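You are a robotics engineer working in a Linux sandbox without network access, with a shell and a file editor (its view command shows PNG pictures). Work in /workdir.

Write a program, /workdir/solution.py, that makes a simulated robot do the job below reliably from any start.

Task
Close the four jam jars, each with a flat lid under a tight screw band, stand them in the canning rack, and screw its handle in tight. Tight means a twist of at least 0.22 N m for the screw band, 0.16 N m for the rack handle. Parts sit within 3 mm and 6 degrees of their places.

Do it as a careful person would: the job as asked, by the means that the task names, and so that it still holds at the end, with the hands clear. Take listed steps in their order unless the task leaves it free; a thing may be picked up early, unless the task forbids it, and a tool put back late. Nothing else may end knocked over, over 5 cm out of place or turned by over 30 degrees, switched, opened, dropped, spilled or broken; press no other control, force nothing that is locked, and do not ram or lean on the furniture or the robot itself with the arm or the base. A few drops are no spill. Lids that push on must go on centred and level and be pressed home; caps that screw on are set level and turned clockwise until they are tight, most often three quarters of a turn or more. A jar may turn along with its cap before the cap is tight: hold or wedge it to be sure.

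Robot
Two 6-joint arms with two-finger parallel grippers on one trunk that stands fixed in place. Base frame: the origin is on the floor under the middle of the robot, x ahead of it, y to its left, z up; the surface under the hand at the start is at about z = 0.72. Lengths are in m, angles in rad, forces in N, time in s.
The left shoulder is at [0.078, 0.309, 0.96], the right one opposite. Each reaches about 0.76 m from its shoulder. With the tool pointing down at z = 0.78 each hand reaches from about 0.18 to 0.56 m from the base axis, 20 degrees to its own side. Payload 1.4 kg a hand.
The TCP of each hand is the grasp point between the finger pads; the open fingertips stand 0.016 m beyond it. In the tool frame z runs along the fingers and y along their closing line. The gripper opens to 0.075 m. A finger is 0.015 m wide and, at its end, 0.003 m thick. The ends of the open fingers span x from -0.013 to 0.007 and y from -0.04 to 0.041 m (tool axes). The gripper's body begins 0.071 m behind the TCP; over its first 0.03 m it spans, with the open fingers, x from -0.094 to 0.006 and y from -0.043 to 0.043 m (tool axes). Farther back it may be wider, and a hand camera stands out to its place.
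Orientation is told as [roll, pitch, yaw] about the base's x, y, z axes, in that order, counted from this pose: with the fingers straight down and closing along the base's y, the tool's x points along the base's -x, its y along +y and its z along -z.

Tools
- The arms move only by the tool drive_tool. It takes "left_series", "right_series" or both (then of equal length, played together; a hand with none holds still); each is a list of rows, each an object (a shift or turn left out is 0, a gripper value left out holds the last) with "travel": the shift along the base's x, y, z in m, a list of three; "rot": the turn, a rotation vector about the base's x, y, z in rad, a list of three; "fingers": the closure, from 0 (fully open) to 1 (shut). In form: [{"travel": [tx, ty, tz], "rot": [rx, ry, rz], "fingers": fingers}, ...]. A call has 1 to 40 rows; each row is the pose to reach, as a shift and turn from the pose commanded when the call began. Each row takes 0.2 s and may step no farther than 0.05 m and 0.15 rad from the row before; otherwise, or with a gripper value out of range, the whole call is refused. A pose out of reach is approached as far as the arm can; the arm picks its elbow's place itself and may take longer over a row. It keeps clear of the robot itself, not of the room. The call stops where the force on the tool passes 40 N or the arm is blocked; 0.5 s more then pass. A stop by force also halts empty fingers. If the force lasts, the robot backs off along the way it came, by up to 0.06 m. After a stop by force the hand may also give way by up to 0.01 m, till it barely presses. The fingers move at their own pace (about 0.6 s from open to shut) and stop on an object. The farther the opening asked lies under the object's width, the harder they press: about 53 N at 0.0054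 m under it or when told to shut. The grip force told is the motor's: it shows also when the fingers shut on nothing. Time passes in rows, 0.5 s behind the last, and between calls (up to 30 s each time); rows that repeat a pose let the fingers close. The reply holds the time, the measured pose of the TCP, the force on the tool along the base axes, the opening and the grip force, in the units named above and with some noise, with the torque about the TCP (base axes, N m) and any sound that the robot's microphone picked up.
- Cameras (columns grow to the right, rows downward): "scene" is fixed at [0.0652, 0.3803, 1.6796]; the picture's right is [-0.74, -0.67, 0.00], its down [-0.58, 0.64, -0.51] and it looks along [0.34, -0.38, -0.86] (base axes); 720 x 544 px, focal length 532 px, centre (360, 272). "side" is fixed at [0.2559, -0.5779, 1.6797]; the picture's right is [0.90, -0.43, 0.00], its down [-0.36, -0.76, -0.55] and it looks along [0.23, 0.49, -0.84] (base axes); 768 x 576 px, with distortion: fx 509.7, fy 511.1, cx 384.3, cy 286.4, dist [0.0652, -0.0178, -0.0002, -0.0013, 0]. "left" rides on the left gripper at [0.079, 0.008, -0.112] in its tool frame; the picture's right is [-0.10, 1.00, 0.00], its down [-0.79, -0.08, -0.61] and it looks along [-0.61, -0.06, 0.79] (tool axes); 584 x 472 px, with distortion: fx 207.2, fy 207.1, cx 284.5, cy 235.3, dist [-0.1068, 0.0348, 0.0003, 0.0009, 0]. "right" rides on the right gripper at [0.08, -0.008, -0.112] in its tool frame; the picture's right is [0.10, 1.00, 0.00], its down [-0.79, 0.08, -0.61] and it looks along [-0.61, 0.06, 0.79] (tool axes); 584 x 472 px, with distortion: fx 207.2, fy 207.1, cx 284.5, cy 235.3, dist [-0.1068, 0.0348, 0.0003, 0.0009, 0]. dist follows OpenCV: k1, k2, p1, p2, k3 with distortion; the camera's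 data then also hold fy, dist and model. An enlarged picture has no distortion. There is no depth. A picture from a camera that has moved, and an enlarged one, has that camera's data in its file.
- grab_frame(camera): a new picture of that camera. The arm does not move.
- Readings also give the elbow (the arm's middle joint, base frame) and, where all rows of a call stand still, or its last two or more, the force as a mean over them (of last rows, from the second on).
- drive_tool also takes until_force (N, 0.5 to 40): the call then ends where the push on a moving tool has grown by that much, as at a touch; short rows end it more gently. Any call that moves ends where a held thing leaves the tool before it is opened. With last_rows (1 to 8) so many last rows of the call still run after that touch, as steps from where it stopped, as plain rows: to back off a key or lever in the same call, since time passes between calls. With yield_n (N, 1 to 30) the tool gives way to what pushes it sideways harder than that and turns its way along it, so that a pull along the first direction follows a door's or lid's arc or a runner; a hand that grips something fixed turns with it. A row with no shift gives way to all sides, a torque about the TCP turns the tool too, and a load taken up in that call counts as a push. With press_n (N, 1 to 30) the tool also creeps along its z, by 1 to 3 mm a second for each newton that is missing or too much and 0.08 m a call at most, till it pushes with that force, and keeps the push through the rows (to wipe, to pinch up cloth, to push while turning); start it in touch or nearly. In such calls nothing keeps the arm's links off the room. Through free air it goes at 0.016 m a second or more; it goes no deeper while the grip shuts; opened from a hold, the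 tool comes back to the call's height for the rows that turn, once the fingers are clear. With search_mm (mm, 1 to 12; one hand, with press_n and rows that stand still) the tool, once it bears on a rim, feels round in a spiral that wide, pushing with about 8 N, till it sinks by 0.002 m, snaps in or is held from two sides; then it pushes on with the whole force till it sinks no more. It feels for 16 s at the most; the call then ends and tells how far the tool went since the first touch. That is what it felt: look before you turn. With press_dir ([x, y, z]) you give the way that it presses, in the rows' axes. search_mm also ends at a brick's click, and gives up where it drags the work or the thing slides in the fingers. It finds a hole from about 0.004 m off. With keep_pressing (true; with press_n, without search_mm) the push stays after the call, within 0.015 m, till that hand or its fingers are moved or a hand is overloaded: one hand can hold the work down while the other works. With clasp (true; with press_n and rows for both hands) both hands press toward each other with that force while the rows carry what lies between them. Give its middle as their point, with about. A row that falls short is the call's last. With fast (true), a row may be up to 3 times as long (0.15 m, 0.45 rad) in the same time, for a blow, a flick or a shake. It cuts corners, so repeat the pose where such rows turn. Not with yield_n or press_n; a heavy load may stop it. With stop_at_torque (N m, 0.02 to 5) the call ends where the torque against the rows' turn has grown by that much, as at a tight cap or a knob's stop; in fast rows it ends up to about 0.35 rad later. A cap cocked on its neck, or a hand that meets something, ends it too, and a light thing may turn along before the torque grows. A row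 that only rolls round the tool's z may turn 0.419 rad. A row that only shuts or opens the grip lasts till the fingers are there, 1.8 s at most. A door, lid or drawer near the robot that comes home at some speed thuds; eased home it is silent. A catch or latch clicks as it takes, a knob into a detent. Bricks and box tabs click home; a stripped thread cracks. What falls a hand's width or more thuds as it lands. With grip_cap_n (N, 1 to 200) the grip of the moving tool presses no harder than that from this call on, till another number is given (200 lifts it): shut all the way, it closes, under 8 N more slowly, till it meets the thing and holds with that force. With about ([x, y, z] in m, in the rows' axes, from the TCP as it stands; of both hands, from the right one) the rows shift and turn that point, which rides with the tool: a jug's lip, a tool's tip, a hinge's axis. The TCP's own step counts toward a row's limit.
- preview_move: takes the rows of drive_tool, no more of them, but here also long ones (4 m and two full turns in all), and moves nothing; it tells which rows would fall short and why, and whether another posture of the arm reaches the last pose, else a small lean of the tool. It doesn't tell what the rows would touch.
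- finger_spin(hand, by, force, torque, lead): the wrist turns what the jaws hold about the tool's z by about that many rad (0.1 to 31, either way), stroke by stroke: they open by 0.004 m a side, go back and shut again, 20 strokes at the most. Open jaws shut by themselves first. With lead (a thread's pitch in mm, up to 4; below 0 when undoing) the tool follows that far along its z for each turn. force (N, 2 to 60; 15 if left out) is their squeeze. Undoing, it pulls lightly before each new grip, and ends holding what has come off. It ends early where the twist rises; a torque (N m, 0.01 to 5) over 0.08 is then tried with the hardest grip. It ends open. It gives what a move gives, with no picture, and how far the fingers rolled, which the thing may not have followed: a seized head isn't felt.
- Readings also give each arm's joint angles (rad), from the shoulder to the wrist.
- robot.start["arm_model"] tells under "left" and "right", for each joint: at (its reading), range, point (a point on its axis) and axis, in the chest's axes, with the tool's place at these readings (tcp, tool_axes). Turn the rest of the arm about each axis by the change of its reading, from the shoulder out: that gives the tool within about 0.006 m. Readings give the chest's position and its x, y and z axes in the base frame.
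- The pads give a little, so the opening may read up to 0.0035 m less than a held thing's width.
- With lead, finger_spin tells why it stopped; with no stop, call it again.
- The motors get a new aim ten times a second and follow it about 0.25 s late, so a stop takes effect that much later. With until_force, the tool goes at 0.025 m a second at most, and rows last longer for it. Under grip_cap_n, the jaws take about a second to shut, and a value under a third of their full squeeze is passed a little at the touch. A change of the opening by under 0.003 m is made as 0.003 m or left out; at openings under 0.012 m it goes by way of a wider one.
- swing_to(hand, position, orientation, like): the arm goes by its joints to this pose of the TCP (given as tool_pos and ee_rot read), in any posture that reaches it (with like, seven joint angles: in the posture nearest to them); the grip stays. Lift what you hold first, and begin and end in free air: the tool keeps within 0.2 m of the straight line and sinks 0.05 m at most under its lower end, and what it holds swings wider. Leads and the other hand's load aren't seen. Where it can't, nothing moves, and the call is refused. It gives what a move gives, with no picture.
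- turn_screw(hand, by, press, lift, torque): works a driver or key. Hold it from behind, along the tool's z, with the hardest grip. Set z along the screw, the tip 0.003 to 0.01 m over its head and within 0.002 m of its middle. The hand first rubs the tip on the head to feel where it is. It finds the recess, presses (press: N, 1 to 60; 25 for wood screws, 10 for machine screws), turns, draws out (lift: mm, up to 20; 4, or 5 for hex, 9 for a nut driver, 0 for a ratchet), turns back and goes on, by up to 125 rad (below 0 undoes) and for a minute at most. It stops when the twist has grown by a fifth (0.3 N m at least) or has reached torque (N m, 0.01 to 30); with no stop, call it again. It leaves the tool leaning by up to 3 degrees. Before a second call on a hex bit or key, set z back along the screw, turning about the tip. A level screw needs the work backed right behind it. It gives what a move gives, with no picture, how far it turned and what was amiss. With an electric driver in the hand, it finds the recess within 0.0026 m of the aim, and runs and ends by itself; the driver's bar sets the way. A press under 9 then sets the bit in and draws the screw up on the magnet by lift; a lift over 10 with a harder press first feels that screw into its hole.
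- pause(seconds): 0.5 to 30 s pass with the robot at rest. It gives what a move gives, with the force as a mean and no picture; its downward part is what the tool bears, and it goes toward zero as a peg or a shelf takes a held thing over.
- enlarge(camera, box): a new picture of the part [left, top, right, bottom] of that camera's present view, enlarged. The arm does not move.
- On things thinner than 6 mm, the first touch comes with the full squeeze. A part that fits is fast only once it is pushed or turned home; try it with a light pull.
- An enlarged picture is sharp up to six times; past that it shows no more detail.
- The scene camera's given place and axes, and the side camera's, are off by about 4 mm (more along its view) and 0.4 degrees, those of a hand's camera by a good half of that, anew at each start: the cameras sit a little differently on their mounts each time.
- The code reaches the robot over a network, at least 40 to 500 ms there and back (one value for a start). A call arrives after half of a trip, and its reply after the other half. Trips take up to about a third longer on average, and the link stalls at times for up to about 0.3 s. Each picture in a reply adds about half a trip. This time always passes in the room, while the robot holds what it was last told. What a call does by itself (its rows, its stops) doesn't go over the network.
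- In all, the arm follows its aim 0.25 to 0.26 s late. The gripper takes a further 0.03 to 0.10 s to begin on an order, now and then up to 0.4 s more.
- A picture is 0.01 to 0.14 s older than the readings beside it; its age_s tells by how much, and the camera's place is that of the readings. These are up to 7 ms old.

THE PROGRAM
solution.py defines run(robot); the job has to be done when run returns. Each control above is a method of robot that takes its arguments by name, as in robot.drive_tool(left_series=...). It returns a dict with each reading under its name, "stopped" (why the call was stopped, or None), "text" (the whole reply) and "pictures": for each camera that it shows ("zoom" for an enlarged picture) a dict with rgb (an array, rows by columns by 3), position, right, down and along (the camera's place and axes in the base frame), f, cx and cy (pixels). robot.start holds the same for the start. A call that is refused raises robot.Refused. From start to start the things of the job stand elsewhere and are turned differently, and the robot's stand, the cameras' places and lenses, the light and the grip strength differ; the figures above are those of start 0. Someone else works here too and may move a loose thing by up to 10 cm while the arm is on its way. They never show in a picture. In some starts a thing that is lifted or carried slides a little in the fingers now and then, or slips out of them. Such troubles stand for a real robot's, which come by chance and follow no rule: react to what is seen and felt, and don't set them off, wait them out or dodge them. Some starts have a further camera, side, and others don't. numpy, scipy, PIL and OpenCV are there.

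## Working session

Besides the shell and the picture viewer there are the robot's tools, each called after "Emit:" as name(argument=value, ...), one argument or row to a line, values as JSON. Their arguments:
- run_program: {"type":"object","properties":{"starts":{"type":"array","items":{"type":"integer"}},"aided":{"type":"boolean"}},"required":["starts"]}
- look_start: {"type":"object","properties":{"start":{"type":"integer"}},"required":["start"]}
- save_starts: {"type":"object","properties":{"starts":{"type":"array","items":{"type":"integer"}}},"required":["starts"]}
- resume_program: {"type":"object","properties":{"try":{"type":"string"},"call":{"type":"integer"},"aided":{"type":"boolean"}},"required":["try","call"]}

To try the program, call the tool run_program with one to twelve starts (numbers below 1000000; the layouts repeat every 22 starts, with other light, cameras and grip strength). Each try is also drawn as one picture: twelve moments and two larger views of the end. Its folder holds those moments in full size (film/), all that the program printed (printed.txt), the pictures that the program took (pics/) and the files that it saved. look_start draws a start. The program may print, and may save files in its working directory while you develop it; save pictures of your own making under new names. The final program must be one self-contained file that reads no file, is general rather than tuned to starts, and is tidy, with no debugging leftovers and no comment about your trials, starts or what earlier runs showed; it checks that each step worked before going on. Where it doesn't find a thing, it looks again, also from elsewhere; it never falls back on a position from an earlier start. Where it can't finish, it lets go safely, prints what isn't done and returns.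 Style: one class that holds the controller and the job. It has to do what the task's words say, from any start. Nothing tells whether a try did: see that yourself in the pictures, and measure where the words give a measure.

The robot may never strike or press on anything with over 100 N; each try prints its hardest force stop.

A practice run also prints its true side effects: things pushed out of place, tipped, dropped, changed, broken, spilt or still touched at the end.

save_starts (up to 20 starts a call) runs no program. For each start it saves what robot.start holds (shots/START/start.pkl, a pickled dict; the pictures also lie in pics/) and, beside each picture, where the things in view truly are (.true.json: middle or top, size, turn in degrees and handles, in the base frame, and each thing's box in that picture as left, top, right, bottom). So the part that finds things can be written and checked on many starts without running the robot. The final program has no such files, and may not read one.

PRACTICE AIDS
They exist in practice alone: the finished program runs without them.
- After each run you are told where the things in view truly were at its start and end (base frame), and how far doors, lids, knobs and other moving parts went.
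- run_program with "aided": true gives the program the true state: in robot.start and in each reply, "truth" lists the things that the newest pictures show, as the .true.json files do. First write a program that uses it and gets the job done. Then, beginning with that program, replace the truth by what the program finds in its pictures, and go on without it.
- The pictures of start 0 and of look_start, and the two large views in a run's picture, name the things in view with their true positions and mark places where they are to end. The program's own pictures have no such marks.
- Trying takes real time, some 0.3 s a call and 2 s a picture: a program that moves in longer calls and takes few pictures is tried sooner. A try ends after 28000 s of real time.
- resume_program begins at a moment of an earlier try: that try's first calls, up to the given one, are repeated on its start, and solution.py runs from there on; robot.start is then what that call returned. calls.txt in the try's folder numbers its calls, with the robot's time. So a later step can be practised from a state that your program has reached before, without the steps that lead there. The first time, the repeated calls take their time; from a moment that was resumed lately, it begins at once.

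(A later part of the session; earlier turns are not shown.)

```bash
cd /workdir && cat src/j_job.py
```

```text
    # ---- the job

    def worker(self, thing):
        """The arm that turns an upright thing best, and its longest stroke."""
        strokes = [(arm, self.strokes(arm, thing)[1]) for arm in self.arms]
        return max(strokes, key=lambda found: found[1] - 3 * dist(found[0].shoulder, thing.place))

    def side_for(self, jar):
        """The side to close a jar on: two go to each, as the lids do."""
        return 1 if sum(other.place[1] > jar.place[1] for other in self.parts("jar")) < 2 else -1

    def on_bench(self, jar):
        x, y, z = jar.place
        placed = z < 0.761 and 0.26 < x < 0.41 and (jar.stage > BARE or self.side_for(jar) * (y + 0.04) > 0.1)
        return jar.upright and placed and self.worker(jar)[1] > 2.0

    def bench(self, jar):
        """Stands a jar where it can be worked on from above."""
        places, free = self.free_spots(jar)
        side = self.side_for(jar)
        aside = side * (places[:, 1] + 0.04)
        merit = np.minimum(free, 0.08) - 0.2 * np.abs(places[:, 0] - 0.32) - 0.08 * np.abs(aside - 0.26)
        goal = frame(places[np.argmax(merit - (aside < 0.115))] + (TABLE_Z + 0.033) * UP, np.eye(3))
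        arm = self.fetch([jar], goal)
        if arm:
            self.put(arm, goal)

    def cover(self, jar):
        """Lays the next part on a jar: first a lid, then a band."""
        kind, seat = ("lid", LID_SEAT) if jar.stage == BARE else ("band", BAND_START)
        goal, parts = shifted(jar.pose, (seat + 0.0075) * UP), self.parts(kind)
        if not parts:
            raise Trouble(f"no {kind} is seen")
        part = min(parts, key=lambda part: dist(part.place, goal[:3, 3]))
        if part in self.obstacles() and dist(part.place, goal[:3, 3]) < 0.03:
            arm = self.worker(jar)[0]
            self.park(self.other(arm))
            self.stow(arm)
            self.square(arm, jar, part)
        else:
            beside = [part for part in parts if (part.place[1] + 0.04) * (jar.place[1] + 0.04) > 0]
            in_hand = [part for part in parts if part not in self.obstacles()]
            arm = self.fetch(in_hand or (self.troubles < 2 and beside) or parts, goal, jar)
            if not arm:
                return
            if kind == "band":
                self.thread(arm, jar)
            else:
                self.hover(arm, shifted(self.bring(arm, goal, 0.0, jar), (0.0095 - arm.pinch.depth) * UP))
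            part = self.release(arm, arm.pinch.width + 0.014)
        for squeezes in range(4):
            self.sight(part, arm)
            off = part.place - jar.place - seat * UP
            if dist(off[:2]) < 0.0018 and off[2] < 0.003 and between(part.axis, UP) < 0.08:
                self.things.remove(part)
                jar.stage, jar.cap = jar.stage + 1, seat
                return
            if dist(off[:2]) > 0.009 or squeezes == 3:
                raise Trouble(f"the {kind} doesn't sit on its jar")
            self.square(arm, jar, part)

    def thread(self, arm, jar):
        """Sets the band in the hand on a jar's thread: tilted, its low side catches the neck, then it is levelled.

        Where it doesn't sink onto the thread, it is put aside and the lid is centred anew.
        """
        goal = shifted(self.bring(arm, shifted(jar.pose, (BAND_START + 0.0075) * UP), 0.002, jar), -0.0075 * UP)
        plans = []
        for way in unit((goal @ inverse(arm.grip))[:3, 0] * [1, 1, 0]) * [[1], [-1]]:
            level = shifted(goal, 0.0015 * UP - 0.0025 * way)
            tilted = turned(level, 0.26 * np.cross(UP, way), level[:3, 3] + 0.0263 * way - 0.007 * UP)
            ease = self.ease(arm, tilted @ inverse(arm.grip), arm.gap, self.obstacles(jar))
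            plans.append((min(ease, 0.6), way, tilted, level))
        _, way, tilted, level = max(plans, key=first)
        start, home = shifted(tilted, 0.006 * way + 0.012 * UP), shifted(goal, -0.001 * way - 0.002 * UP)
        self.guide(arm, [start], 0.3)
        self.settle(arm, start @ inverse(arm.grip), arm.grip[:3, 3], (0.0012, 0.0012, 0.0012))
        self.guide(arm, [shifted(tilted, 0.006 * way), tilted, level, home], 0.1)
        self.check_grip(arm)
        band = arm.pose @ arm.grip
        seat = np.mean([goal[2, 3], TABLE_Z + 0.033 + BAND_START])
        if band[2, 3] < seat + 0.0008 and between(band[:3, 2], UP) < 0.1:
            return self.guide(arm, [shifted(band, max(goal[2, 3] - band[2, 3], 0) * UP)], 0.1)
        self.guide(arm, [shifted(band, 0.015 * UP)], 0.1)
        self.stow(arm)
        for way in SIDES[:2]:
            self.square(arm, jar, Thing("lid", shifted(jar.pose, LID_SEAT * UP)), way)
        raise Trouble("the band doesn't go over the jar's neck")

    def square(self, arm, jar, part, way=None):
        """Centres a lid or a band one way by squeezing it together with the glass under it, which is as wide."""
        pinch = part.pinch._replace(height=0.012 if part.kind == "band" else 0.026, depth=0.012, tilt=0.3)
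        hands = jar.pose @ grips(pinch).reshape(-1, 4, 4)
        ease = self.ease(arm, hands, OPEN, self.obstacles(jar, part))
        along = np.abs(hands[:, :2, 1] @ unit((part.place - jar.place if way is None else way)[:2]))
        hand = hands[np.argmax(np.where(ease > 0, 0.3 * ease + along - 2 * hands[:, 2, 2], -np.inf))]
        self.travel(arm, shifted(hand, 0.05 * UP), OPEN)
        self.glide(arm, hand, 0.25)
        self.settle(arm, hand, (0, 0, 0), (0.0015, 0.0015, 0.0015))
        self.fingers(arm, 0, 7)
        closing = arm.pose[:3, 1] * [1, 1, 0]
        jar.pose = shifted(jar.pose, closing * (closing @ (arm.place - jar.place)))
        part.pose = shifted(part.pose, closing * (closing @ (arm.place - part.place)))
        self.fingers(arm, OPEN)
        self.glide(arm, shifted(hand, 0.05 * UP))

    def screw_on(self, jar):
        """Runs the band down its thread, then tightens it while the other hand holds the glass."""
        arm = self.worker(jar)[0]
        self.stow(self.other(arm))
        for _ in range(9):
            stroke = self.regrip(arm, jar)
            if jar.screwed > BAND_TURN and jar.cap < BAND_SEAT + 0.004:
                return self.tighten(arm, jar)
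            stroke = min(stroke, max(BAND_TURN - jar.screwed + 0.1, 1.0))
            self.turn(arm, jar.place, stroke, 11)
            jar.screwed += stroke
        raise Trouble("the band doesn't go down its thread")

    def tighten(self, arm, jar):
        """Lifts a jar by its band, takes the glass with the other hand and twists the two against each other."""
        spot, helper, back = jar.pose, self.other(arm), frame(-0.06 * UP, np.eye(3))
        hand, side = self.meeting(arm)
        self.travel(arm, hand)
        self.check_grip(arm)
        self.travel(helper, side @ back, OPEN)
        side = arm.pose @ inverse(hand) @ side
        try:
            self.glide(helper, side, 0.25)
            self.settle(helper, side, (0, 0, 0), (0.002, 0.002, 0.002))
            self.fingers(helper, 0)
            twist = self.strain(arm, BAND_TWIST) if abs(helper.gap - PINCH["jar"].width) < 0.004 else 0.0
        finally:
            self.relax(arm)
            self.fingers(helper, OPEN)
            self.glide(helper, helper.pose @ back)
        self.park(helper)
        jar.tight = twist > 0.33
        if jar.tight:
            arm.grip, jar.cap = arm.grip @ frame((jar.cap - BAND_SEAT) * UP, np.eye(3)), BAND_SEAT
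        else:
            jar.screwed = BAND_TURN - np.pi
        self.put(arm, spot)

    def rack_jar(self, jars):
        """Stands one of the jars in the farthest free ring."""
        seats = [self.rack.pose @ frame(ring + 0.033 * UP, np.eye(3)) for ring in RINGS]
        standing = [jar for jar in self.parts("jar") if jar not in jars]
        free = [seat for seat in seats if all(dist(seat[:3, 3], jar.place) > 0.03 for jar in standing)]
        goal = max(free, key=lambda seat: seat[0, 3])
        arm = self.fetch(jars, goal, self.rack)
        if arm:
            if not self.insert(arm, self.bring(arm, goal, 0.035, self.rack), 0.035, 0.009, 7):
                raise Trouble("the jar doesn't go into its ring")
            self.sight(self.release(arm), arm)

    def racked(self, jar):
        off = carry(self.rack.pose, RINGS + 0.033 * UP) - jar.place
        return jar.upright and np.linalg.norm(off / [0.02, 0.02, 0.008], axis=1).min() < 1

    def mounted(self, handle):
        off = handle.place - self.rack.place - HANDLE_SEAT * UP
        centred_on_rack = dist(off / [0.012, 0.012, 0.012]) < 1 or handle.screwed > 2 * np.pi
        return handle in self.obstacles() and handle.upright and centred_on_rack

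    def mount(self, handle):
        """Stands the handle on the rack's stud; the fingers open only once its thread is felt to hold."""
        seat = shifted(self.rack.pose, HANDLE_START * UP)
        arm = self.fetch([handle], seat, self.rack)
        if not arm:
            return
        self.stow(self.other(arm))
        for _ in range(3):
            goal = self.bring(arm, seat, 0.04)
            self.gauge(arm)
            if self.insert(arm, goal, 0.017, 0.0115, 4):
                handle.pose = arm.pose @ arm.grip
                self.turn(arm, handle.place, 0.35, 5)
                if self.holds(arm):
                    self.release(arm).pose = seat
                    return
        self.stow(arm)
        raise Trouble("the handle doesn't go onto its stud")

    def screw_in(self, handle):
        """Turns the handle down its thread, and on until it resists two short turns in a row."""
        arm = self.worker(handle)[0]
        for _ in range(24):
            stroke = self.regrip(arm, handle) - STEP
            stuck = self.turn(arm, handle.place, stroke, 12, 0.25)
            handle.tight = stuck and all(self.turn(arm, handle.place, 0.09, 12) for _ in range(2))
            handle.screwed += stroke
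            height = max(HANDLE_START - HANDLE_PITCH * handle.screwed / (2 * np.pi), HANDLE_SEAT)
            self.release(arm).pose = frame(np.r_[handle.place[:2], RACK_Z + height], np.eye(3))
            if handle.tight:
                return self.sight(handle, arm)
        raise Trouble("the handle doesn't get tight")

    def undone(self):
        """What is still to do, in words."""
        jars, handles = self.parts("jar"), self.parts("handle")
        closed, racked = sum(jar.tight for jar in jars), sum(self.racked(jar) for jar in jars)
        fast = any(handle.tight and self.mounted(handle) for handle in handles)
        return [words for words, left in ((f"{4 - closed} jars aren't closed tight", closed < 4),
                                          (f"{4 - racked} jars aren't in the rack", racked < 4),
                                          ("the handle isn't screwed in tight", not fast)) if left]

    def steps_left(self):
        """The steps that may be taken next, each with its thing, the most fitting first."""
        jars = sorted(self.parts("jar"), key=lambda jar: (not jar.upright, jar.place[0]))
        open_jars = [jar for jar in jars if not jar.tight]
        ready = sorted(filter(self.on_bench, open_jars), key=lambda jar: -jar.stage)
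        loose = [jar for jar in jars if not self.racked(jar)]
        if open_jars:
            held = [arm.held.kind for arm in self.arms if arm.held]
            return ([(self.cover, jar) for jar in ready if ("lid", "band", None)[jar.stage] in held]
                    + [(self.bench, jar) for jar in open_jars if jar not in ready]
                    + [(self.screw_on if jar.stage == BANDED else self.cover, jar) for jar in ready])
        if self.missing("jar"):
            raise Trouble("a jar isn't seen")
        if loose:
            return [(self.rack_jar, loose)]
        if self.missing("handle"):
            raise Trouble("the handle isn't seen")
        return [(self.screw_in if self.mounted(handle) else self.mount, handle) for handle in self.parts("handle")]

    def next_step(self):
        """Takes the first step that is within reach."""
        *steps, (last, thing) = self.steps_left()
        for step, other in steps:
            with suppress(OutOfReach):
                return step(other)
        return last(thing)

    def recover(self):
        """Takes the hands clear after a step that failed; what is being carried stays in them."""
        for arm in self.arms:
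            self.relax(arm)
            self.call("pause", seconds=0.5)
            if arm.held and abs(arm.gap - arm.pinch.width) > 0.004:
                arm.held.pose = arm.pose @ arm.grip
                self.lose(arm.held)
                arm.held = None
            if arm.held and dist(((arm.pose @ arm.grip)[:3, 3] - arm.held.place) / [0.025, 0.025, 0.008]) < 1:
                self.release(arm)
            elif arm.place[2] < 0.88:
                if not arm.held:
                    self.fingers(arm, OPEN if arm.gap > 0.02 else 0.05)
                self.rise(arm, 0.04)
        with suppress(Trouble):
            self.park(self.arms[0])
        for arm in self.arms[::-1]:
            self.park(arm)

    def work(self):
        """Does the job, and takes it up again after each step that fails; tells what is left undone."""
        steps = 0
        while self.troubles < 8 and steps < 70:
            try:
                self.recover()
                if not all(arm.ready for arm in self.arms):
                    self.prepare()
                self.survey()
                if not self.undone():
                    return []
                while self.undone() and steps < 70:
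                    steps += 1
                    self.next_step()
                    self.troubles, self.leeway = 0, LEEWAY
            except (Trouble, self.robot.Refused) as trouble:
                print("Trying again:", trouble)
                self.troubles += 1
                if isinstance(trouble, OutOfReach):
                    self.leeway = min(self.leeway + 0.001, 0.004)
                    for thing in trouble.things:
                        if not thing.tight:
                            self.lose(thing, doubt=True)
        self.let_go()
        return self.undone()

    def let_go(self):
        """Puts down what the hands still hold and takes them clear."""
        self.troubles = 0
        for arm in self.arms:
            for step in (self.relax, self.stow, self.set_down, partial(self.rise, height=0.04), self.park):
                try:
                    step(arm)
                except (Trouble, self.robot.Refused) as trouble:
                    print("While letting go:", trouble)


def run(robot):
    undone = Canner(robot).work()
    print("Not done: " + "; ".join(undone) if undone else "Done.")
```

```bash
cd /workdir && cat src/e_world.py src/c_shapes.py
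```

```text
# ---------------------------------------------------------------- the things

BODIES = {
    "jar": [(0.028, -0.033, 0.018), (0.0255, 0.018, 0.033)],
    "lid": [(0.025, -0.002, 0.002)],
    "band": [(0.0285, -0.007, 0.007)],
    "handle": [(0.008, -0.051, -0.033), (0.005, -0.033, 0.025), (0.016, 0.025, 0.051)],
    "pedestal": [(0.016, -0.011, -0.002)],
    "rack": [(0.098, -0.004, 0.0), (0.01, 0.0, 0.022)],
}
RINGS = 0.044 * np.array([(1, 1, 0), (-1, 1, 0), (-1, -1, 0), (1, -1, 0)])
LOOSE = ("jar", "band", "lid", "handle")
BARE, LIDDED, BANDED = range(3)
# how high over a jar's middle a lid lies, a band rests on its thread and a band is home
LID_SEAT, BAND_START, BAND_SEAT = 0.033, 0.036, 0.030
# how high over the rack's plate the handle's middle is when it rests on its thread, and when it is home
HANDLE_START, HANDLE_SEAT = 0.063, 0.059
# the shape that a thing is known by, and the least contrast that counts
MARKS = {"jar": (JAR, 0.3), "lid": (LID, 0.3), "band": (BAND, 0.5), "handle": (HANDLE, 0.3), "rack": (HOLES, 0.45)}


class Thing:
    """A part of the job: its kind and pose, and for a jar how far its closing has got."""

    def __init__(self, kind, pose, stage=BARE):
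        self.kind, self.pose = kind, pose
        self.stage, self.cap, self.screwed, self.tight = stage, LID_SEAT, 0.0, False

    @property
    def place(self):
        return self.pose[:3, 3]

    @property
    def axis(self):
        return self.pose[:3, 2]

    @property
    def upright(self):
        return self.axis[2] > 0.98

    @property
    def extent(self):
        return {"board": 0.2, "rack": 0.1}.get(self.kind, 0.055)

    @property
    def pinch(self):
        if self.stage == BANDED and self.upright:
            return PINCH["closed jar"]._replace(height=self.cap)
        if self.kind == "handle" and not self.upright:
            return PINCH["handle"]._replace(gap=0.044)
        if self.kind == "lid":
            free = self.place[2] - (BOARD_Z if self.place[2] > BOARD_Z - 0.002 else TABLE_Z)
            return PINCH["lid"]._replace(depth=float(np.clip(0.0165 - free, 0.0095, 0.0145)))
        return PINCH[self.kind]._replace(length=0.066 * (self.kind == "jar" and self.stage == BARE))

    @property
    def foot(self):
        """The middle of its lower end, in its own frame."""
        return BODIES[self.kind][0][1] * UP

    def mark(self):
        """The shape to know it by, the least contrast that counts, and how far along its axis the shape sits."""
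        if self.stage == BANDED and self.axis[2] < 0.8:
            return BANDED_JAR, 0.32, 0.0
        if self.kind == "handle" and self.upright:
            return HANDLE, 0.22, 0.0
        return (*MARKS[(self.kind, "lid", "band")[self.stage]], self.cap if self.stage else 0.0)

    def slack(self):
        """How far a look may correct its place and its axes, as it rests."""
        if self.kind == "rack":
            rise, lean, spin = 0.002, 1e-4, 0.05
        elif self.kind == "jar" and self.upright:
            rise, lean, spin = 0.003 if self.stage else 0.0004, 0.01 if self.stage == BANDED else 1e-4, 1e-4
        elif self.kind == "handle" and self.upright:
            rise, lean, spin = 0.0007, 0.01, 1e-4
        elif self.kind == "jar" and abs(self.axis[2]) < 0.02:
            rise, lean, spin = 0.0004, 1e-4, 0.08
        else:
            rise, lean, spin = 0.002, *[0.01 if self.upright else 0.05] * 2
        return np.array([0.005, 0.005, rise, lean, lean, spin])

    def match(self, places, turns, views, slack, width=0.003, tries=4, stay=0.0):
        """The pose near one of these that fits the views best, and how plainly it shows: from 1 up it counts."""
        shape, least, height = self.mark()
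        pose, score = search(shape, places + height * turns[:, :, 2], turns, views, slack, width, tries, stay * least)
        return shifted(pose, -height * pose[:3, 2]), score / least

    def around(self, pose, views, slack, wider=1, stay=0.0):
        """Matches it within so many times the slack of a pose; the handle swings about its knob."""
        lever = PINCH["handle"].height * (self.kind == "handle")
        count, width = (1500, 0.003) if np.max(wider) > 1 else (200, 0.002)
        places, turns = scatter(shifted(pose, lever * pose[:3, 2]), slack * wider, count)
        return self.match(places - lever * turns[:, :, 2], turns, views, slack, width, stay=stay)

    def follow(self, pose, views, slack, wider, stay):
        """Matches it near a pose and, unless it shows plainly there, also so many times farther off."""
        near = self.around(pose, views, slack, stay=stay)
        far = near if near[1] > 1.5 else self.around(pose, views, slack, wider)
        return far if far[1] > near[1] + 0.3 else near

    def either_way(self, pose, plainness, views, slack):
        """A jar's glass looks much the same end for end: gives the better of the two matches."""
        if self.mark()[0] not in (JAR, BANDED_JAR) or plainness > 2.1:
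            return pose, plainness
        for _ in range(2):
            other = self.match(*scatter(pose @ frame(np.zeros(3), DOWN), 1.4 * np.array(slack), 200), views, slack)
            if other[1] < plainness + 0.03 + 0.35 * pose[2, 2]:
                break
            pose, plainness = other
        return pose, plainness

    def locate(self, views):
        """Looks for it where it was and round about, and takes on its pose; tells how plainly it shows, or 0."""
        before, slack = self.pose, self.slack()
        pose, plainness = self.follow(before, views, slack, [5, 5, 1, 3, 3, 3], 10)
        pose, plainness = self.either_way(pose, plainness, views, slack)
        if plainness < 1:
            return 0.0
        if self.stage == BANDED and self.upright:
            band = carry(pose, self.cap * UP)
            self.cap = self.cap if self.tight else band[2] - before[2, 3]
            pose = frame(band - self.cap * UP, np.eye(3))
        if self.kind != "handle" and between(pose[:3, 2], UP) < 0.05:
            pose = frame(pose[:3, 3], align(pose[:3, 2], UP) @ pose[:3, :3])
        turn = pose[:3, :3] if self.kind == "rack" else align(before[:3, 2], pose[:3, 2]) @ before[:3, :3]
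        self.pose = frame(pose[:3, 3], turn)
        return plainness

    def cylinders(self):
        """(middle, radius, half height) of the cylinders that it fills, in its own frame."""
        solids = [((low + high) / 2 * UP, r, (high - low) / 2) for r, low, high in BODIES[self.kind]]
        if self.kind == "rack":
            solids += [(ring + 0.0155 * UP, 0.034, 0.0155) for ring in RINGS]
        if self.stage > BARE:
            solids.append((0.029 * UP, 0.0285 if self.stage > LIDDED else 0.025, 0.007))
        return solids

    def corners(self, margin=0.0):
        """Points on the rims of its cylinders, in its own frame."""
        ring = heading(np.arange(12) * np.pi / 6)
        return np.vstack([middle + (r + margin) * ring + end * (half + margin) * UP
                          for middle, r, half in self.cylinders() for end in (-1, 1)])

    def hulls(self):
        """The corners of the convex pieces that hide what lies behind it, in its own frame."""
        if self.kind != "band":
            return [self.corners(0.001)]
        wall = box((0.019, 0.0305), 0, (-0.008, 0.008)) @ rot(np.arange(13)[:, None] * np.pi / 6 * UP)
        return np.hstack([wall[:-1], wall[1:]])

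    def distance(self, points):
        """How far points lie outside it."""
        local = (points - self.place) @ self.pose[:3, :3]
        if self.kind == "board":
            return box_distance(np.maximum(local, local * [-1, -1, 1]) - BOARD_HALF)
        return np.min([box_distance(np.stack([np.linalg.norm((local - middle)[..., :2], axis=-1) - r,
                                              np.abs(local[..., 2] - middle[2]) - half], -1))
                       for middle, r, half in self.cylinders()], 0)


def box_distance(beyond):
    return np.linalg.norm(np.maximum(beyond, 0), axis=-1) + np.minimum(beyond.max(-1), 0)


def hull_distance(corners, points):
    """About how far points lie outside the convex body with these corners."""
    faces = ConvexHull(corners).equations
    return (points @ faces[:, :3].T + faces[:, 3]).max(-1)


def clearance(poses, balls, things, floor=TABLE_Z):
    """How far balls that ride on each pose stay from the table and from the things."""
    points = poses[:, None, :3, 3] + balls[:, :3] @ poses[:, :3, :3].transpose(0, 2, 1)
    least = (points[..., 2] - floor - balls[:, 3]).min(1)
    for thing in things:
        near = np.sum((points - thing.place) ** 2, -1) < (thing.extent + balls[:, 3] + 0.03) ** 2
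        if near.any():
            free = np.full(near.shape, np.inf)
            free[near] = thing.distance(points[near])
            least = np.minimum(least, (free - balls[:, 3]).min(1))
    return least


# where on its axis a thing is pinched, how far beyond the TCP that is, its width, the opening, the squeeze,
# how far the hand may be tilted from its axis, and its length if it can be taken end to end
Pinch = namedtuple("Pinch", "height depth width gap force tilt length", defaults=(0.0,))
PINCH = {"jar": Pinch(0.005, 0.005, 0.055, OPEN, 45, 2.8), "closed jar": Pinch(0.03, 0.009, 0.0555, OPEN, 200, 0.9),
         "lid": Pinch(0.0, 0.0095, 0.049, 0.068, 15, 0.8), "band": Pinch(0.0, 0.012, 0.0555, OPEN, 30, 0.8),
         "handle": Pinch(0.037, 0.005, 0.031, 0.056, 200, 2.4)}
# how a thing can rest on the table: the height of its middle and its tilt
RESTING = {"jar": [(0.033, 0.0), (0.028, np.pi / 2)], "lid": [(0.002, 0.0)], "band": [(0.007, 0.0)],
           "handle": [(0.0135, 1.47)]}
STEP = np.radians(7.5)
AROUND = STEP * np.arange(48)
TILTS = STEP * np.r_[-19.5:-17.9:0.25, -17:18, 18:19.6:0.25]


def grips(pinch, turns=None):
    """The hand's poses in a thing's frame: by tilt from its axis, and by the angle round it.

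    Something flat is taken with the lower corners of the fingertips, and a jar from below by its lower end.
    """
    if turns is None:
        turns = hand_turn(AROUND, TILTS[np.abs(TILTS) <= pinch.tilt, None])
        if pinch.length:
            turns = np.vstack([turns, hand_turn(AROUND, np.pi / 2, [[np.pi / 2], [-np.pi / 2]])])
    from_below = (turns[..., 2, 2:] > 0.72) * (pinch.length > 0)
    depth = np.where(from_below, 0.011, pinch.depth)
    corner = -0.004 * np.clip(turns[..., 2, :1] / 0.3, -1, 1) * (pinch.depth > 0.0125)
    point = (corner - 0.001) * [1, 0, 0] + depth * UP
    height = np.where(endwise(turns)[..., None], 0.0, pinch.height - 0.025 * from_below)
    return frame(height * UP - (turns @ point[..., None])[..., 0], turns)


def endwise(grip):
    """Tells whether a hand, given in a thing's frame, closes along the thing's axis."""
    return np.abs(grip[..., 2, 1]) > 0.7


def centred(grip):
    """A thing's pose in the hand once the fingers have closed on it."""
    axis = grip[:3, 2]
    square = unit(axis * ([0, 1, 0] if endwise(grip.T) else [1, 0, 1]))
    return frame(grip[:3, 3] * [1, 0, 1], align(axis, square) @ grip[:3, :3])


def spun(pose, angles):
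    """A pose, turned about its own axis."""
    return pose @ frame(np.zeros(3), rot(np.asarray(angles)[..., None] * UP))


def way_out(poses):
    """The direction in which open fingers leave a thing: upward, but across their closing line."""
    closing = poses[..., :3, 1]
    return unit(UP - closing[..., 2:] * closing)


PECKS = np.vstack([np.zeros(3), 0.002 * heading(np.radians([0, 120, 240, 300, 60, 180]))])
# the hand's model is so much larger than the hand
LEEWAY = 0.001
BAND_TURN, BAND_TWIST, HANDLE_PITCH, LAG = np.radians(540), 0.6, 0.001, 0.04


JAM, BRASS, STEEL = cue(red=1.0, gold=1.5, light=-0.7, any_step=0.8), cue(gold=1.8), cue(grey=2.5)
HOLE, KNOB, EDGE = cue(grey=-0.8, light=-0.6), cue(grey=1.4, light=-0.45), cue(any_step=1.0)
METAL, OPENING, BLACK = 0.6 * STEEL + EDGE, 0.5 * HOLE + EDGE, cue(grey=0.7, light=-0.7) + EDGE / 2
JAM_BODY = [(0.0256, -0.027, 0.0148, JAM), (0.0235, 0.0148, 0.0172, None), (0.0214, 0.0172, 0.025, JAM)]
GLASS = (0.0277, -0.031, 0.0155, cue(red=0.4, light=-0.6) + EDGE, 0.4)
FILLING = 0.02 * heading(2.4 * np.arange(40)) + np.linspace(-0.023, 0.012, 40)[:, None] * UP
JAR = Shape(JAM_BODY, [(0.0256, -0.027, 2 * EDGE, 1.0), (0.0215, 0.025, cue(red=0.6) + 1.6 * EDGE, 1.5),
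                       (0.024, 0.033, 2.5 * EDGE, 1.0)], [GLASS], jam=1.0)
BANDED_JAR = Shape([*JAM_BODY, (0.028, 0.023, 0.037, METAL + EDGE / 2)],
                   [(0.028, 0.023, STEEL / 2 + 2 * EDGE, 1.0), (0.0209, 0.037, OPENING + EDGE, 2.0)], [GLASS], jam=0.3)
LID = Shape([(0.02465, 0.0, 0.0007, None)], [(0.0206, 0.002, EDGE, 0.7), (0.01905, 0.0007, EDGE, 0.7)],
            [(0.02465, 0.0007, 0.002, BRASS + 0.7 * EDGE, 1.0)], pitch=0.003)
BAND = Shape([(0.0275, -0.007, 0.007, None)], [(0.02666, 0.007, METAL, 0.7), (0.0209, 0.007, OPENING, 1.0)],
             pitch=0.003)
HANDLE = Shape([(0.0077, -0.051, -0.036, METAL), (0.0038, -0.036, 0.025, METAL), (0.0149, 0.029, 0.045, BLACK),
                (0.011, 0.045, 0.051, BLACK)], pitch=0.003)
PLATE = Shape([(0.098, -0.004, 0.0, STEEL)], pitch=0.012)
HOLE_PLACES = np.vstack([r * heading(np.arange(n) * 2 * np.pi / n)
                         for r, n in ((0.026, 8), (0.046, 16), (0.066, 20), (0.085, 28))])
HOLE_RIM = np.tile(heading(np.arange(6) * np.pi / 3), (len(HOLE_PLACES), 1))
HOLE_EDGES = np.repeat(HOLE_PLACES, 6, 0) + 0.003 * HOLE_RIM
HOLES = Pattern(HOLE_EDGES - 1e-4 * np.cross(UP, HOLE_RIM), HOLE_EDGES + 1e-4 * np.cross(UP, HOLE_RIM),
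                HOLE_RIM, cue(light=-0.9), enough=0.15)
BOARD_HALF, SIDES = np.array([0.14, 0.135, 0.008]), heading(np.arange(4) * np.pi / 2)


def board_outline(near_sides, colour):
    """The edges of a board's top, and the lower edges of those sides that face the camera."""
    outs = np.vstack([SIDES, near_sides])
    middles = outs + np.where(np.arange(len(outs)) < 4, 1, -1)[:, None] * UP
    return Pattern(*((middles + 0.9 * end * np.cross(UP, outs)) * BOARD_HALF for end in (-1, 1)), outs, colour, 12)


def finger_outline(gap):
    """The edges of both fingertips as the hand's own camera sees them, in the tool's frame."""
    line = np.array([(-17.5, 0, 3), (-4, 0, 15), (6, 0, 15), (6, 2.5, 15), (6, 4.7, 3), (6, 7, -10)]) / 1000
    line[:, 1] += gap / 2
    outs = np.array([(0, -1, 0), (0, -1, 0), (0, 0, 1), (0, 1, 0), (0, 1, 0)])
    starts, ends, outs = (np.vstack([a, a * [1, -1, 1]]) for a in (line[:-1], line[1:], outs))
    return Pattern(starts, ends, outs, KNOB, count=8)


def fit_rack(views, guess, shift, turn, yaw):
    """The rack's pose near a guess: first by its plate's rim, then by the pattern of its holes."""
    slack = np.array([shift, shift, shift, turn, turn, 1e-4])
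    pose, _ = search(PLATE, *scatter(guess, slack, 800), views, slack, width=0.008, tries=2)
    fine = [0.002, 0.002, 0.001, 0.01, 0.01, yaw]
    return search(HOLES, *scatter(pose, fine, 300), views, slack + [0, 0, 0, 0, 0, 0.05], tries=2)
```

```bash
cd /workdir && cat src/f_ctl.py src/h_plan.py src/g_cal.py; cat ex/go.py
```

```text
# ---------------------------------------------------------------- the controller and the job

class Trouble(Exception):
    """A step did not work."""


class OutOfReach(Trouble):
    """No hand can get at any of some things as matters stand."""

    def __init__(self, things):
        super().__init__(f"no {things[0].kind} is within reach")
        self.things = things


class Canner:
    """Drives the robot and does the job."""

    def __init__(self, robot):
        self.robot = robot
        self.arms = [Arm("left", 1), Arm("right", -1)]
        self.cameras = robot.start["pictures"]
        self.scene = camera_pose(self.cameras["scene"])
        self.rack = Thing("rack", np.eye(4))
        self.things, self.lost, self.ghosts = [self.rack], [], []
        self.random, self.troubles, self.leeway = np.random.default_rng(0), 0, LEEWAY
        for arm in self.arms:
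            arm.read(robot.start)
            arm.command = arm.joints
            arm.eye = inverse(arm.forward(arm.joints)) @ camera_pose(self.cameras[arm.name])

    # ---- moving

    def call(self, control, **arguments):
        reply = getattr(self.robot, control)(**arguments)
        for arm in self.arms:
            arm.read(reply)
        return reply

    def move(self, arm, path, pace=1.0, gap=None, push=0.0, twist=0.0):
        """Takes the arm through these joint angles while it pushes down and twists."""
        path = np.array([arm.joints, *path])
        path = np.vstack([np.linspace(a, b, 9)[1:] for a, b in zip(path, path[1:])])
        leads, bends = arm.leads(path), arm.bends(path, push - arm.load, twist)
        creeping = CREEPING * (arm.straining | (np.ptp(path, axis=0) > 1e-6))
        aims = self.steps(arm, np.vstack([arm.command, path + leads + bends]), pace)
        aims = np.vstack([aims, aims[-1], aims[-1] - creeping * leads[-1]])
        stopped = None
        while len(aims) > 1 and not stopped:
            poses = arm.forward(aims[:41])
            turns = rotvec(poses[1:, :3, :3] @ poses[0, :3, :3].T)
            count = int(np.cumprod(np.linalg.norm(turns, axis=1) < 2.8).sum())
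            rows = [{"travel": (pose - poses[0])[:3, 3].tolist(), "rot": turn.tolist()}
                    for pose, turn in zip(poses[1:count + 1], turns)]
            if gap is not None:
                rows[0]["fingers"] = closure(gap)
            reply = self.call("drive_tool", **{arm.name + "_series": rows})
            stopped = reply["stopped"] or ("out of reach" in reply["text"] and "the hand fell short of its pose")
            aims = aims[count:]
        if stopped:
            arm.command, arm.bend, arm.straining = arm.joints, np.zeros(6), False
            raise Trouble(stopped)
        arm.command, arm.bend, arm.straining = aims[-1], bends[-1], bool(push or twist)

    def anchor(self, arm):
        """Tells a hand in free air outright where to be: rows count from its command, which no reading tells."""
        pose = arm.forward(arm.command)
        angles = Rotation.from_matrix(pose[:3, :3] @ DOWN).as_euler("xyz")
        with suppress(self.robot.Refused):
            reply = self.call("swing_to", hand=arm.name, position=pose[:3, 3].tolist(), orientation=angles.tolist(),
                              like=np.insert(arm.command, 2, 0).tolist())
            if reply["stopped"]:
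                arm.command = arm.joints
                raise Trouble(reply["stopped"])

    @staticmethod
    def steps(arm, path, pace):
        """Joint angles along a path, evenly spread so that each step is one row."""
        poses = arm.forward(path)
        shift = np.linalg.norm(np.diff(poses[:, :3, 3], axis=0), axis=1) / 0.04
        turn = np.linalg.norm(rotvec(poses[1:, :3, :3] @ poses[:-1, :3, :3].transpose(0, 2, 1)), axis=1) / 0.12
        swing = np.abs(np.diff(path, axis=0)).max(1) / 0.15
        gone = np.r_[0, np.cumsum(np.max([shift, turn, swing], 0) / pace + 1e-9)]
        easing = np.array([left for left in (0.6, 0.3, 0.1, 0.0) if left < 0.7 * gone[-1]])
        marks = np.r_[np.linspace(0, gone[-1] - easing[0], int(np.ceil(gone[-1])) + 1), gone[-1] - easing[1:]]
        return np.column_stack([np.interp(marks, gone, joint) for joint in path.T])

    @staticmethod
    def line(arm, start, end):
        """Joint angles that take the hand straight from one pose to another."""
        turn = rotvec(end[:3, :3] @ start[:3, :3].T)
        count = 1 + int(max(dist(start[:3, 3], end[:3, 3]) / 0.01, dist(turn) / 0.1))
        share = np.linspace(0, 1, count + 1)[1:, None]
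        return arm.joints_for(frame(start[:3, 3] + share * (end - start)[:3, 3], rot(share * turn) @ start[:3, :3]))

    def glide(self, arm, pose, pace=0.4):
        self.move(arm, self.line(arm, arm.pose, pose), pace)

    def settle(self, arm, pose, point, within):
        """Brings a point of the hand to where it would be at the pose, within about so much along x, y and z.

        It works with the arm's first joints, which move most finely; tells how far the point is still off.
        """
        goal = carry(pose, point)
        for slack in np.linspace(1, 2, 12):
            miss = (goal - carry(arm.pose, point)) / within
            if dist(miss) < slack:
                break
            places = arm.pose_at(arm.joints + 1e-4 * np.eye(7, 6)) @ np.r_[point, 1]
            slopes = (places[:3, :3] - places[6, :3]) / 1e-4 / within
            for used in ([0], [2], [0, 2], [0, 1, 2]):
                step = np.zeros(6)
                step[used] = np.linalg.solve(slopes[used] @ slopes[used].T + 2e3 * np.eye(len(used)),
                                             slopes[used] @ miss)
                if dist(miss - step[:3] @ slopes) < 0.6 * slack:
                    break
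            step += np.sign(step) * (np.sign(step) * arm.play + JOINT_PLAY)
            self.move(arm, [arm.joints + step], 0.1 if arm.steadiness(arm.joints) > 0.8 else 1.0)
        return dist(goal, carry(arm.pose, point))

    def fingers(self, arm, gap, force=200):
        self.call("drive_tool", **{arm.name + "_series": [{"fingers": closure(gap)}] * 3}, grip_cap_n=force)

    # ---- looking

    def look(self, source, place, size, bare=False):
        """An enlarged picture, so high round a place, from an arm's camera or with None from the scene's."""
        name, pose, told = "scene", self.scene, camera_pose(self.cameras["scene"])
        if source:
            name, pose = source.name, source.pose @ source.mount() @ source.eye
            told = source.forward(source.joints) @ source.eye
        lens, local = self.cameras[name], carry(inverse(pose), place)
        if local[2] < 0.4 * dist(local):
            raise Trouble(f"the {name} camera faces away")
        flat = local[:2] / local[2]
        k1, k2 = lens.get("dist", (0, 0))[:2]
        pixel = [lens["cx"], lens["cy"]] + lens["f"] * flat * (1 + k1 * flat @ flat + k2 * (flat @ flat) ** 2)
        full = np.array(lens["rgb"].shape[1::-1], float)
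        half = full / full[1] * np.clip(lens["f"] * size / 2 / dist(local), 30, full[1] / 2)
        pixel = np.clip(pixel, half, full - half)
        picture = self.robot.enlarge(camera=name, box=[*pixel - half, *pixel + half])["pictures"]["zoom"]
        hulls = [hull for arm in self.arms for hull in arm.hulls()[:3 if arm is source else None] if not bare]
        return View(picture, pose @ inverse(told) @ camera_pose(picture)).without(hulls)

    # ---- travelling

    def other(self, arm):
        return self.arms[arm is self.arms[0]]

    def obstacles(self, *left_out):
        """What a hand has to keep clear of."""
        left_out += tuple(arm.held for arm in self.arms)
        return [thing for thing in self.things if thing not in left_out]

    def bulk(self, arm, gap=None):
        """Balls that fill the hand and outline what it holds."""
        balls = hand_balls(max(arm.gap, gap or 0))
        if not arm.held:
            return balls
        corners = carry(arm.grip, arm.held.corners())
        return np.vstack([balls, np.c_[corners, np.full(len(corners), 0.001)]])

    def travel(self, arm, goal, gap=None):
        """Takes the hand and what it holds to a pose, over everything that lies between."""
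        start, balls, things = arm.pose, self.bulk(arm, gap), [*self.obstacles(), self.other(arm)]
        closest = min(arm.body_room(arm.joints), 0) - 0.005
        for margin, detour in product((0.014, 0.004), (0.0, 0.06, -0.06, 0.12, -0.12)):
            for level in np.arange(min(start[2, 3], goal[2, 3]), 1.05, 0.012):
                up, down = (self.climb(arm, pose, level) for pose in (start, goal))
                if up is None or down is None:
                    break
                halfway = arm.joints_for(shifted(arm.pose_at((up[-1] + down[-1]) / 2), [detour, 0, 0]))
                across = np.vstack([np.linspace(up[-1], halfway, 25), np.linspace(halfway, down[-1], 25)])
                if (clearance(arm.pose_at(across), balls, things).min() > margin
                        and arm.body_room(across).min() > closest
                        and arm.room(halfway) > min(0.1, *arm.room(across[[0, -1]])) - 0.01):
                    self.move(arm, [*up, halfway, *down[::-1]], 0.6 if arm.held else 1.0, gap=gap)
                    return self.anchor(arm)
        raise Trouble("there is no free way")

    def climb(self, arm, pose, level):
        """Joint angles from a pose up to a level, if there is a way; the hand draws in where it has to."""
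        rise, tight = max(level - pose[2, 3], 0), []
        for inward in (0.0, 0.3, 0.8):
            top = shifted(pose, rise * (UP - inward * heading(arm.bearing(pose[:3, 3]))))
            path = np.vstack([arm.joints_for(pose), self.line(arm, pose, top)])
            room = arm.room(path[-1])
            free = not inward or np.min([clearance(arm.pose_at(path), self.bulk(arm), self.obstacles()),
                                         arm.body_room(path)]) > 0.003
            if not rise or (room > 0.12 and free):
                return path
            tight += [path] * int(room > 0.03)
        return tight[0] if tight else None

    def rise(self, arm, height):
        path = self.climb(arm, arm.pose, arm.place[2] + height)
        if path is not None:
            self.move(arm, path, 0.4)

    # ---- calibrating

    def park(self, arm):
        """Takes the hand up and out to its own side."""
        bearing = 1.2 * arm.side
        rest = frame(arm.shoulder + 0.27 * heading(bearing) - 0.01 * UP, hand_turn(bearing, 0.0))
        if dist(arm.pose[:3, 3], rest[:3, 3]) > 0.03:
            self.travel(arm, rest)

    def find_rack(self, least):
        """Finds the rack with the scene's camera; gives its pose as that tells it."""
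        middle = frame([0.52, -0.05, RACK_Z], np.eye(3))
        view = self.look(None, middle[:3, 3], 0.7)
        level = np.array([0.02, 0.02, 1e-4, 1e-4, 1e-4, 1e-4])
        pose, _ = search(PLATE, *scatter(middle, [0.22, 0.28, 0, 0, 0, 0], 4000), [view], level, 0.012, 6)
        view = self.look(None, pose[:3, 3], 0.25)
        pose, _ = search(PLATE, *scatter(pose, [0.01, 0.01, 0, 0, 0, 0], 200), [view], level)
        poses = scatter(frame(pose[:3, 3], self.rack.pose[:3, :3]), [0.002, 0.002, 0, 0, 0, np.pi / 4], 3000)
        pose, score = search(HOLES, *poses, [view], [0.01, 0.01, 0.005, 0.006, 0.006, 0.05], 0.002)
        if score < least:
            raise Trouble("the rack isn't seen")
        self.rack.pose = frame(np.r_[pose[:2, 3], RACK_Z], align(pose[:3, 2], UP) @ pose[:3, :3])
        return pose

    def prepare(self):
        """Sets the scene's camera and then the arms right by the rack."""
        seen = self.find_rack(0.45)
        self.scene = self.rack.pose @ inverse(seen) @ self.scene
        for arm in self.arms:
            arm.ready = arm.ready or self.calibrate(arm)
            if not arm.ready:
                raise Trouble(f"the {arm.name} hand's camera doesn't find the rack")
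        beside = [(0.535, self.rack.place[1] + 0.285 * side, BOARD_Z - BOARD_HALF[2]) for side in (1, -1)]
        self.things += [Thing("board", frame(place, np.eye(3))) for place in beside]

    def outlooks(self, arm, place):
        """Many poses high over the work from which the hand's camera sees a place."""
        low, high = [-0.15, 0.24, 0.89, -0.1, -1.6, -0.9], [0.85, 0.6, 0.98, 0.75, 1.6, 0.9]
        aside, reach, height, tilt, spin, skew = self.random.uniform(low, high, (20000, 6)).T
        bearing = arm.bearing(place) + arm.side * aside
        places = arm.shoulder * [1, 1, 0] + reach[:, None] * heading(bearing) + height[:, None] * UP
        poses = frame(places, hand_turn(bearing + skew, tilt, spin - skew))
        joints, cameras = arm.joints_for(poses), poses @ arm.eye
        x, y, depth = np.einsum("ni,nij->jn", place - cameras[:, :3, 3], cameras[:, :3, :3])
        away = np.sqrt(x ** 2 + y ** 2 + depth ** 2)
        return poses[(arm.room(joints) > 0.2) & (arm.body_room(joints) > 0.02) & (0.3 < places[:, 0])
                     & (places[:, 0] < 0.56) & (away < 0.38) & (arm.side * places[:, 1] > -0.08)
                     & (np.abs(x) < 0.85 * depth) & (-0.8 * depth < y)
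                     & (y < np.where(np.abs(x) < 0.6 * depth, -0.2, 0.2) * depth)
                     & (cameras[:, 2, 3] - place[2] > 0.6 * away)]

    def stations(self, arm, place, count):
        """Outlooks on a place that are unlike each other."""
        poses = self.outlooks(arm, place)
        if not len(poses):
            return []
        joints = arm.joints_for(poses) * [3, 2, 2, 1.5, 1.5, 1]
        chosen = [int(np.argmin(np.linalg.norm(joints - joints.mean(0), axis=1)))]
        while len(chosen) < count:
            chosen.append(int(np.argmax(np.linalg.norm(joints[:, None] - joints[chosen], axis=-1).min(1))))
        return poses[chosen]

    def calibrate(self, arm):
        """Learns where the hand truly is, from the rack and the fingertips as its camera sees them."""
        arm.sightings, fingertips = [], []
        for station in self.stations(arm, self.rack.place, 12):
            self.travel(arm, station)
            here = arm.pose @ arm.mount()
            if len(fingertips) < 3:
                view = self.look(arm, arm.pose[:3, 3], 0.1, bare=True)
                view.pose = inverse(here) @ view.pose
                fingertips.append(view)
            doubt = (0.035, 0.12, 0.12) if len(arm.sightings) < 3 else (0.015, 0.04, 0.04)
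            pose, score = fit_rack([self.look(arm, self.rack.place, 0.25)], self.rack.pose, *doubt)
            if score > 0.55:
                arm.sightings.append((arm.joints + arm.play, inverse(here) @ pose, self.rack.pose))
                misses = arm.calibrate()
                if misses.max() > 4:
                    del arm.sightings[int(np.argmax(misses))]
            if len(arm.sightings) >= 8:
                break
        slack = np.array([0.007, 0.004, 0.007, 0.001, 0.001, 0.001])
        tips, _ = search(finger_outline(arm.gap), *scatter(np.eye(4), slack, 300), fingertips, slack, 0.002)
        arm.usual[12:15], arm.doubt[12:15] = -tips[:3, 3], 0.0007
        self.park(arm)
        return len(arm.sightings) >= 6 and arm.calibrate().max() < 4

def run(robot): X(robot).go()
```

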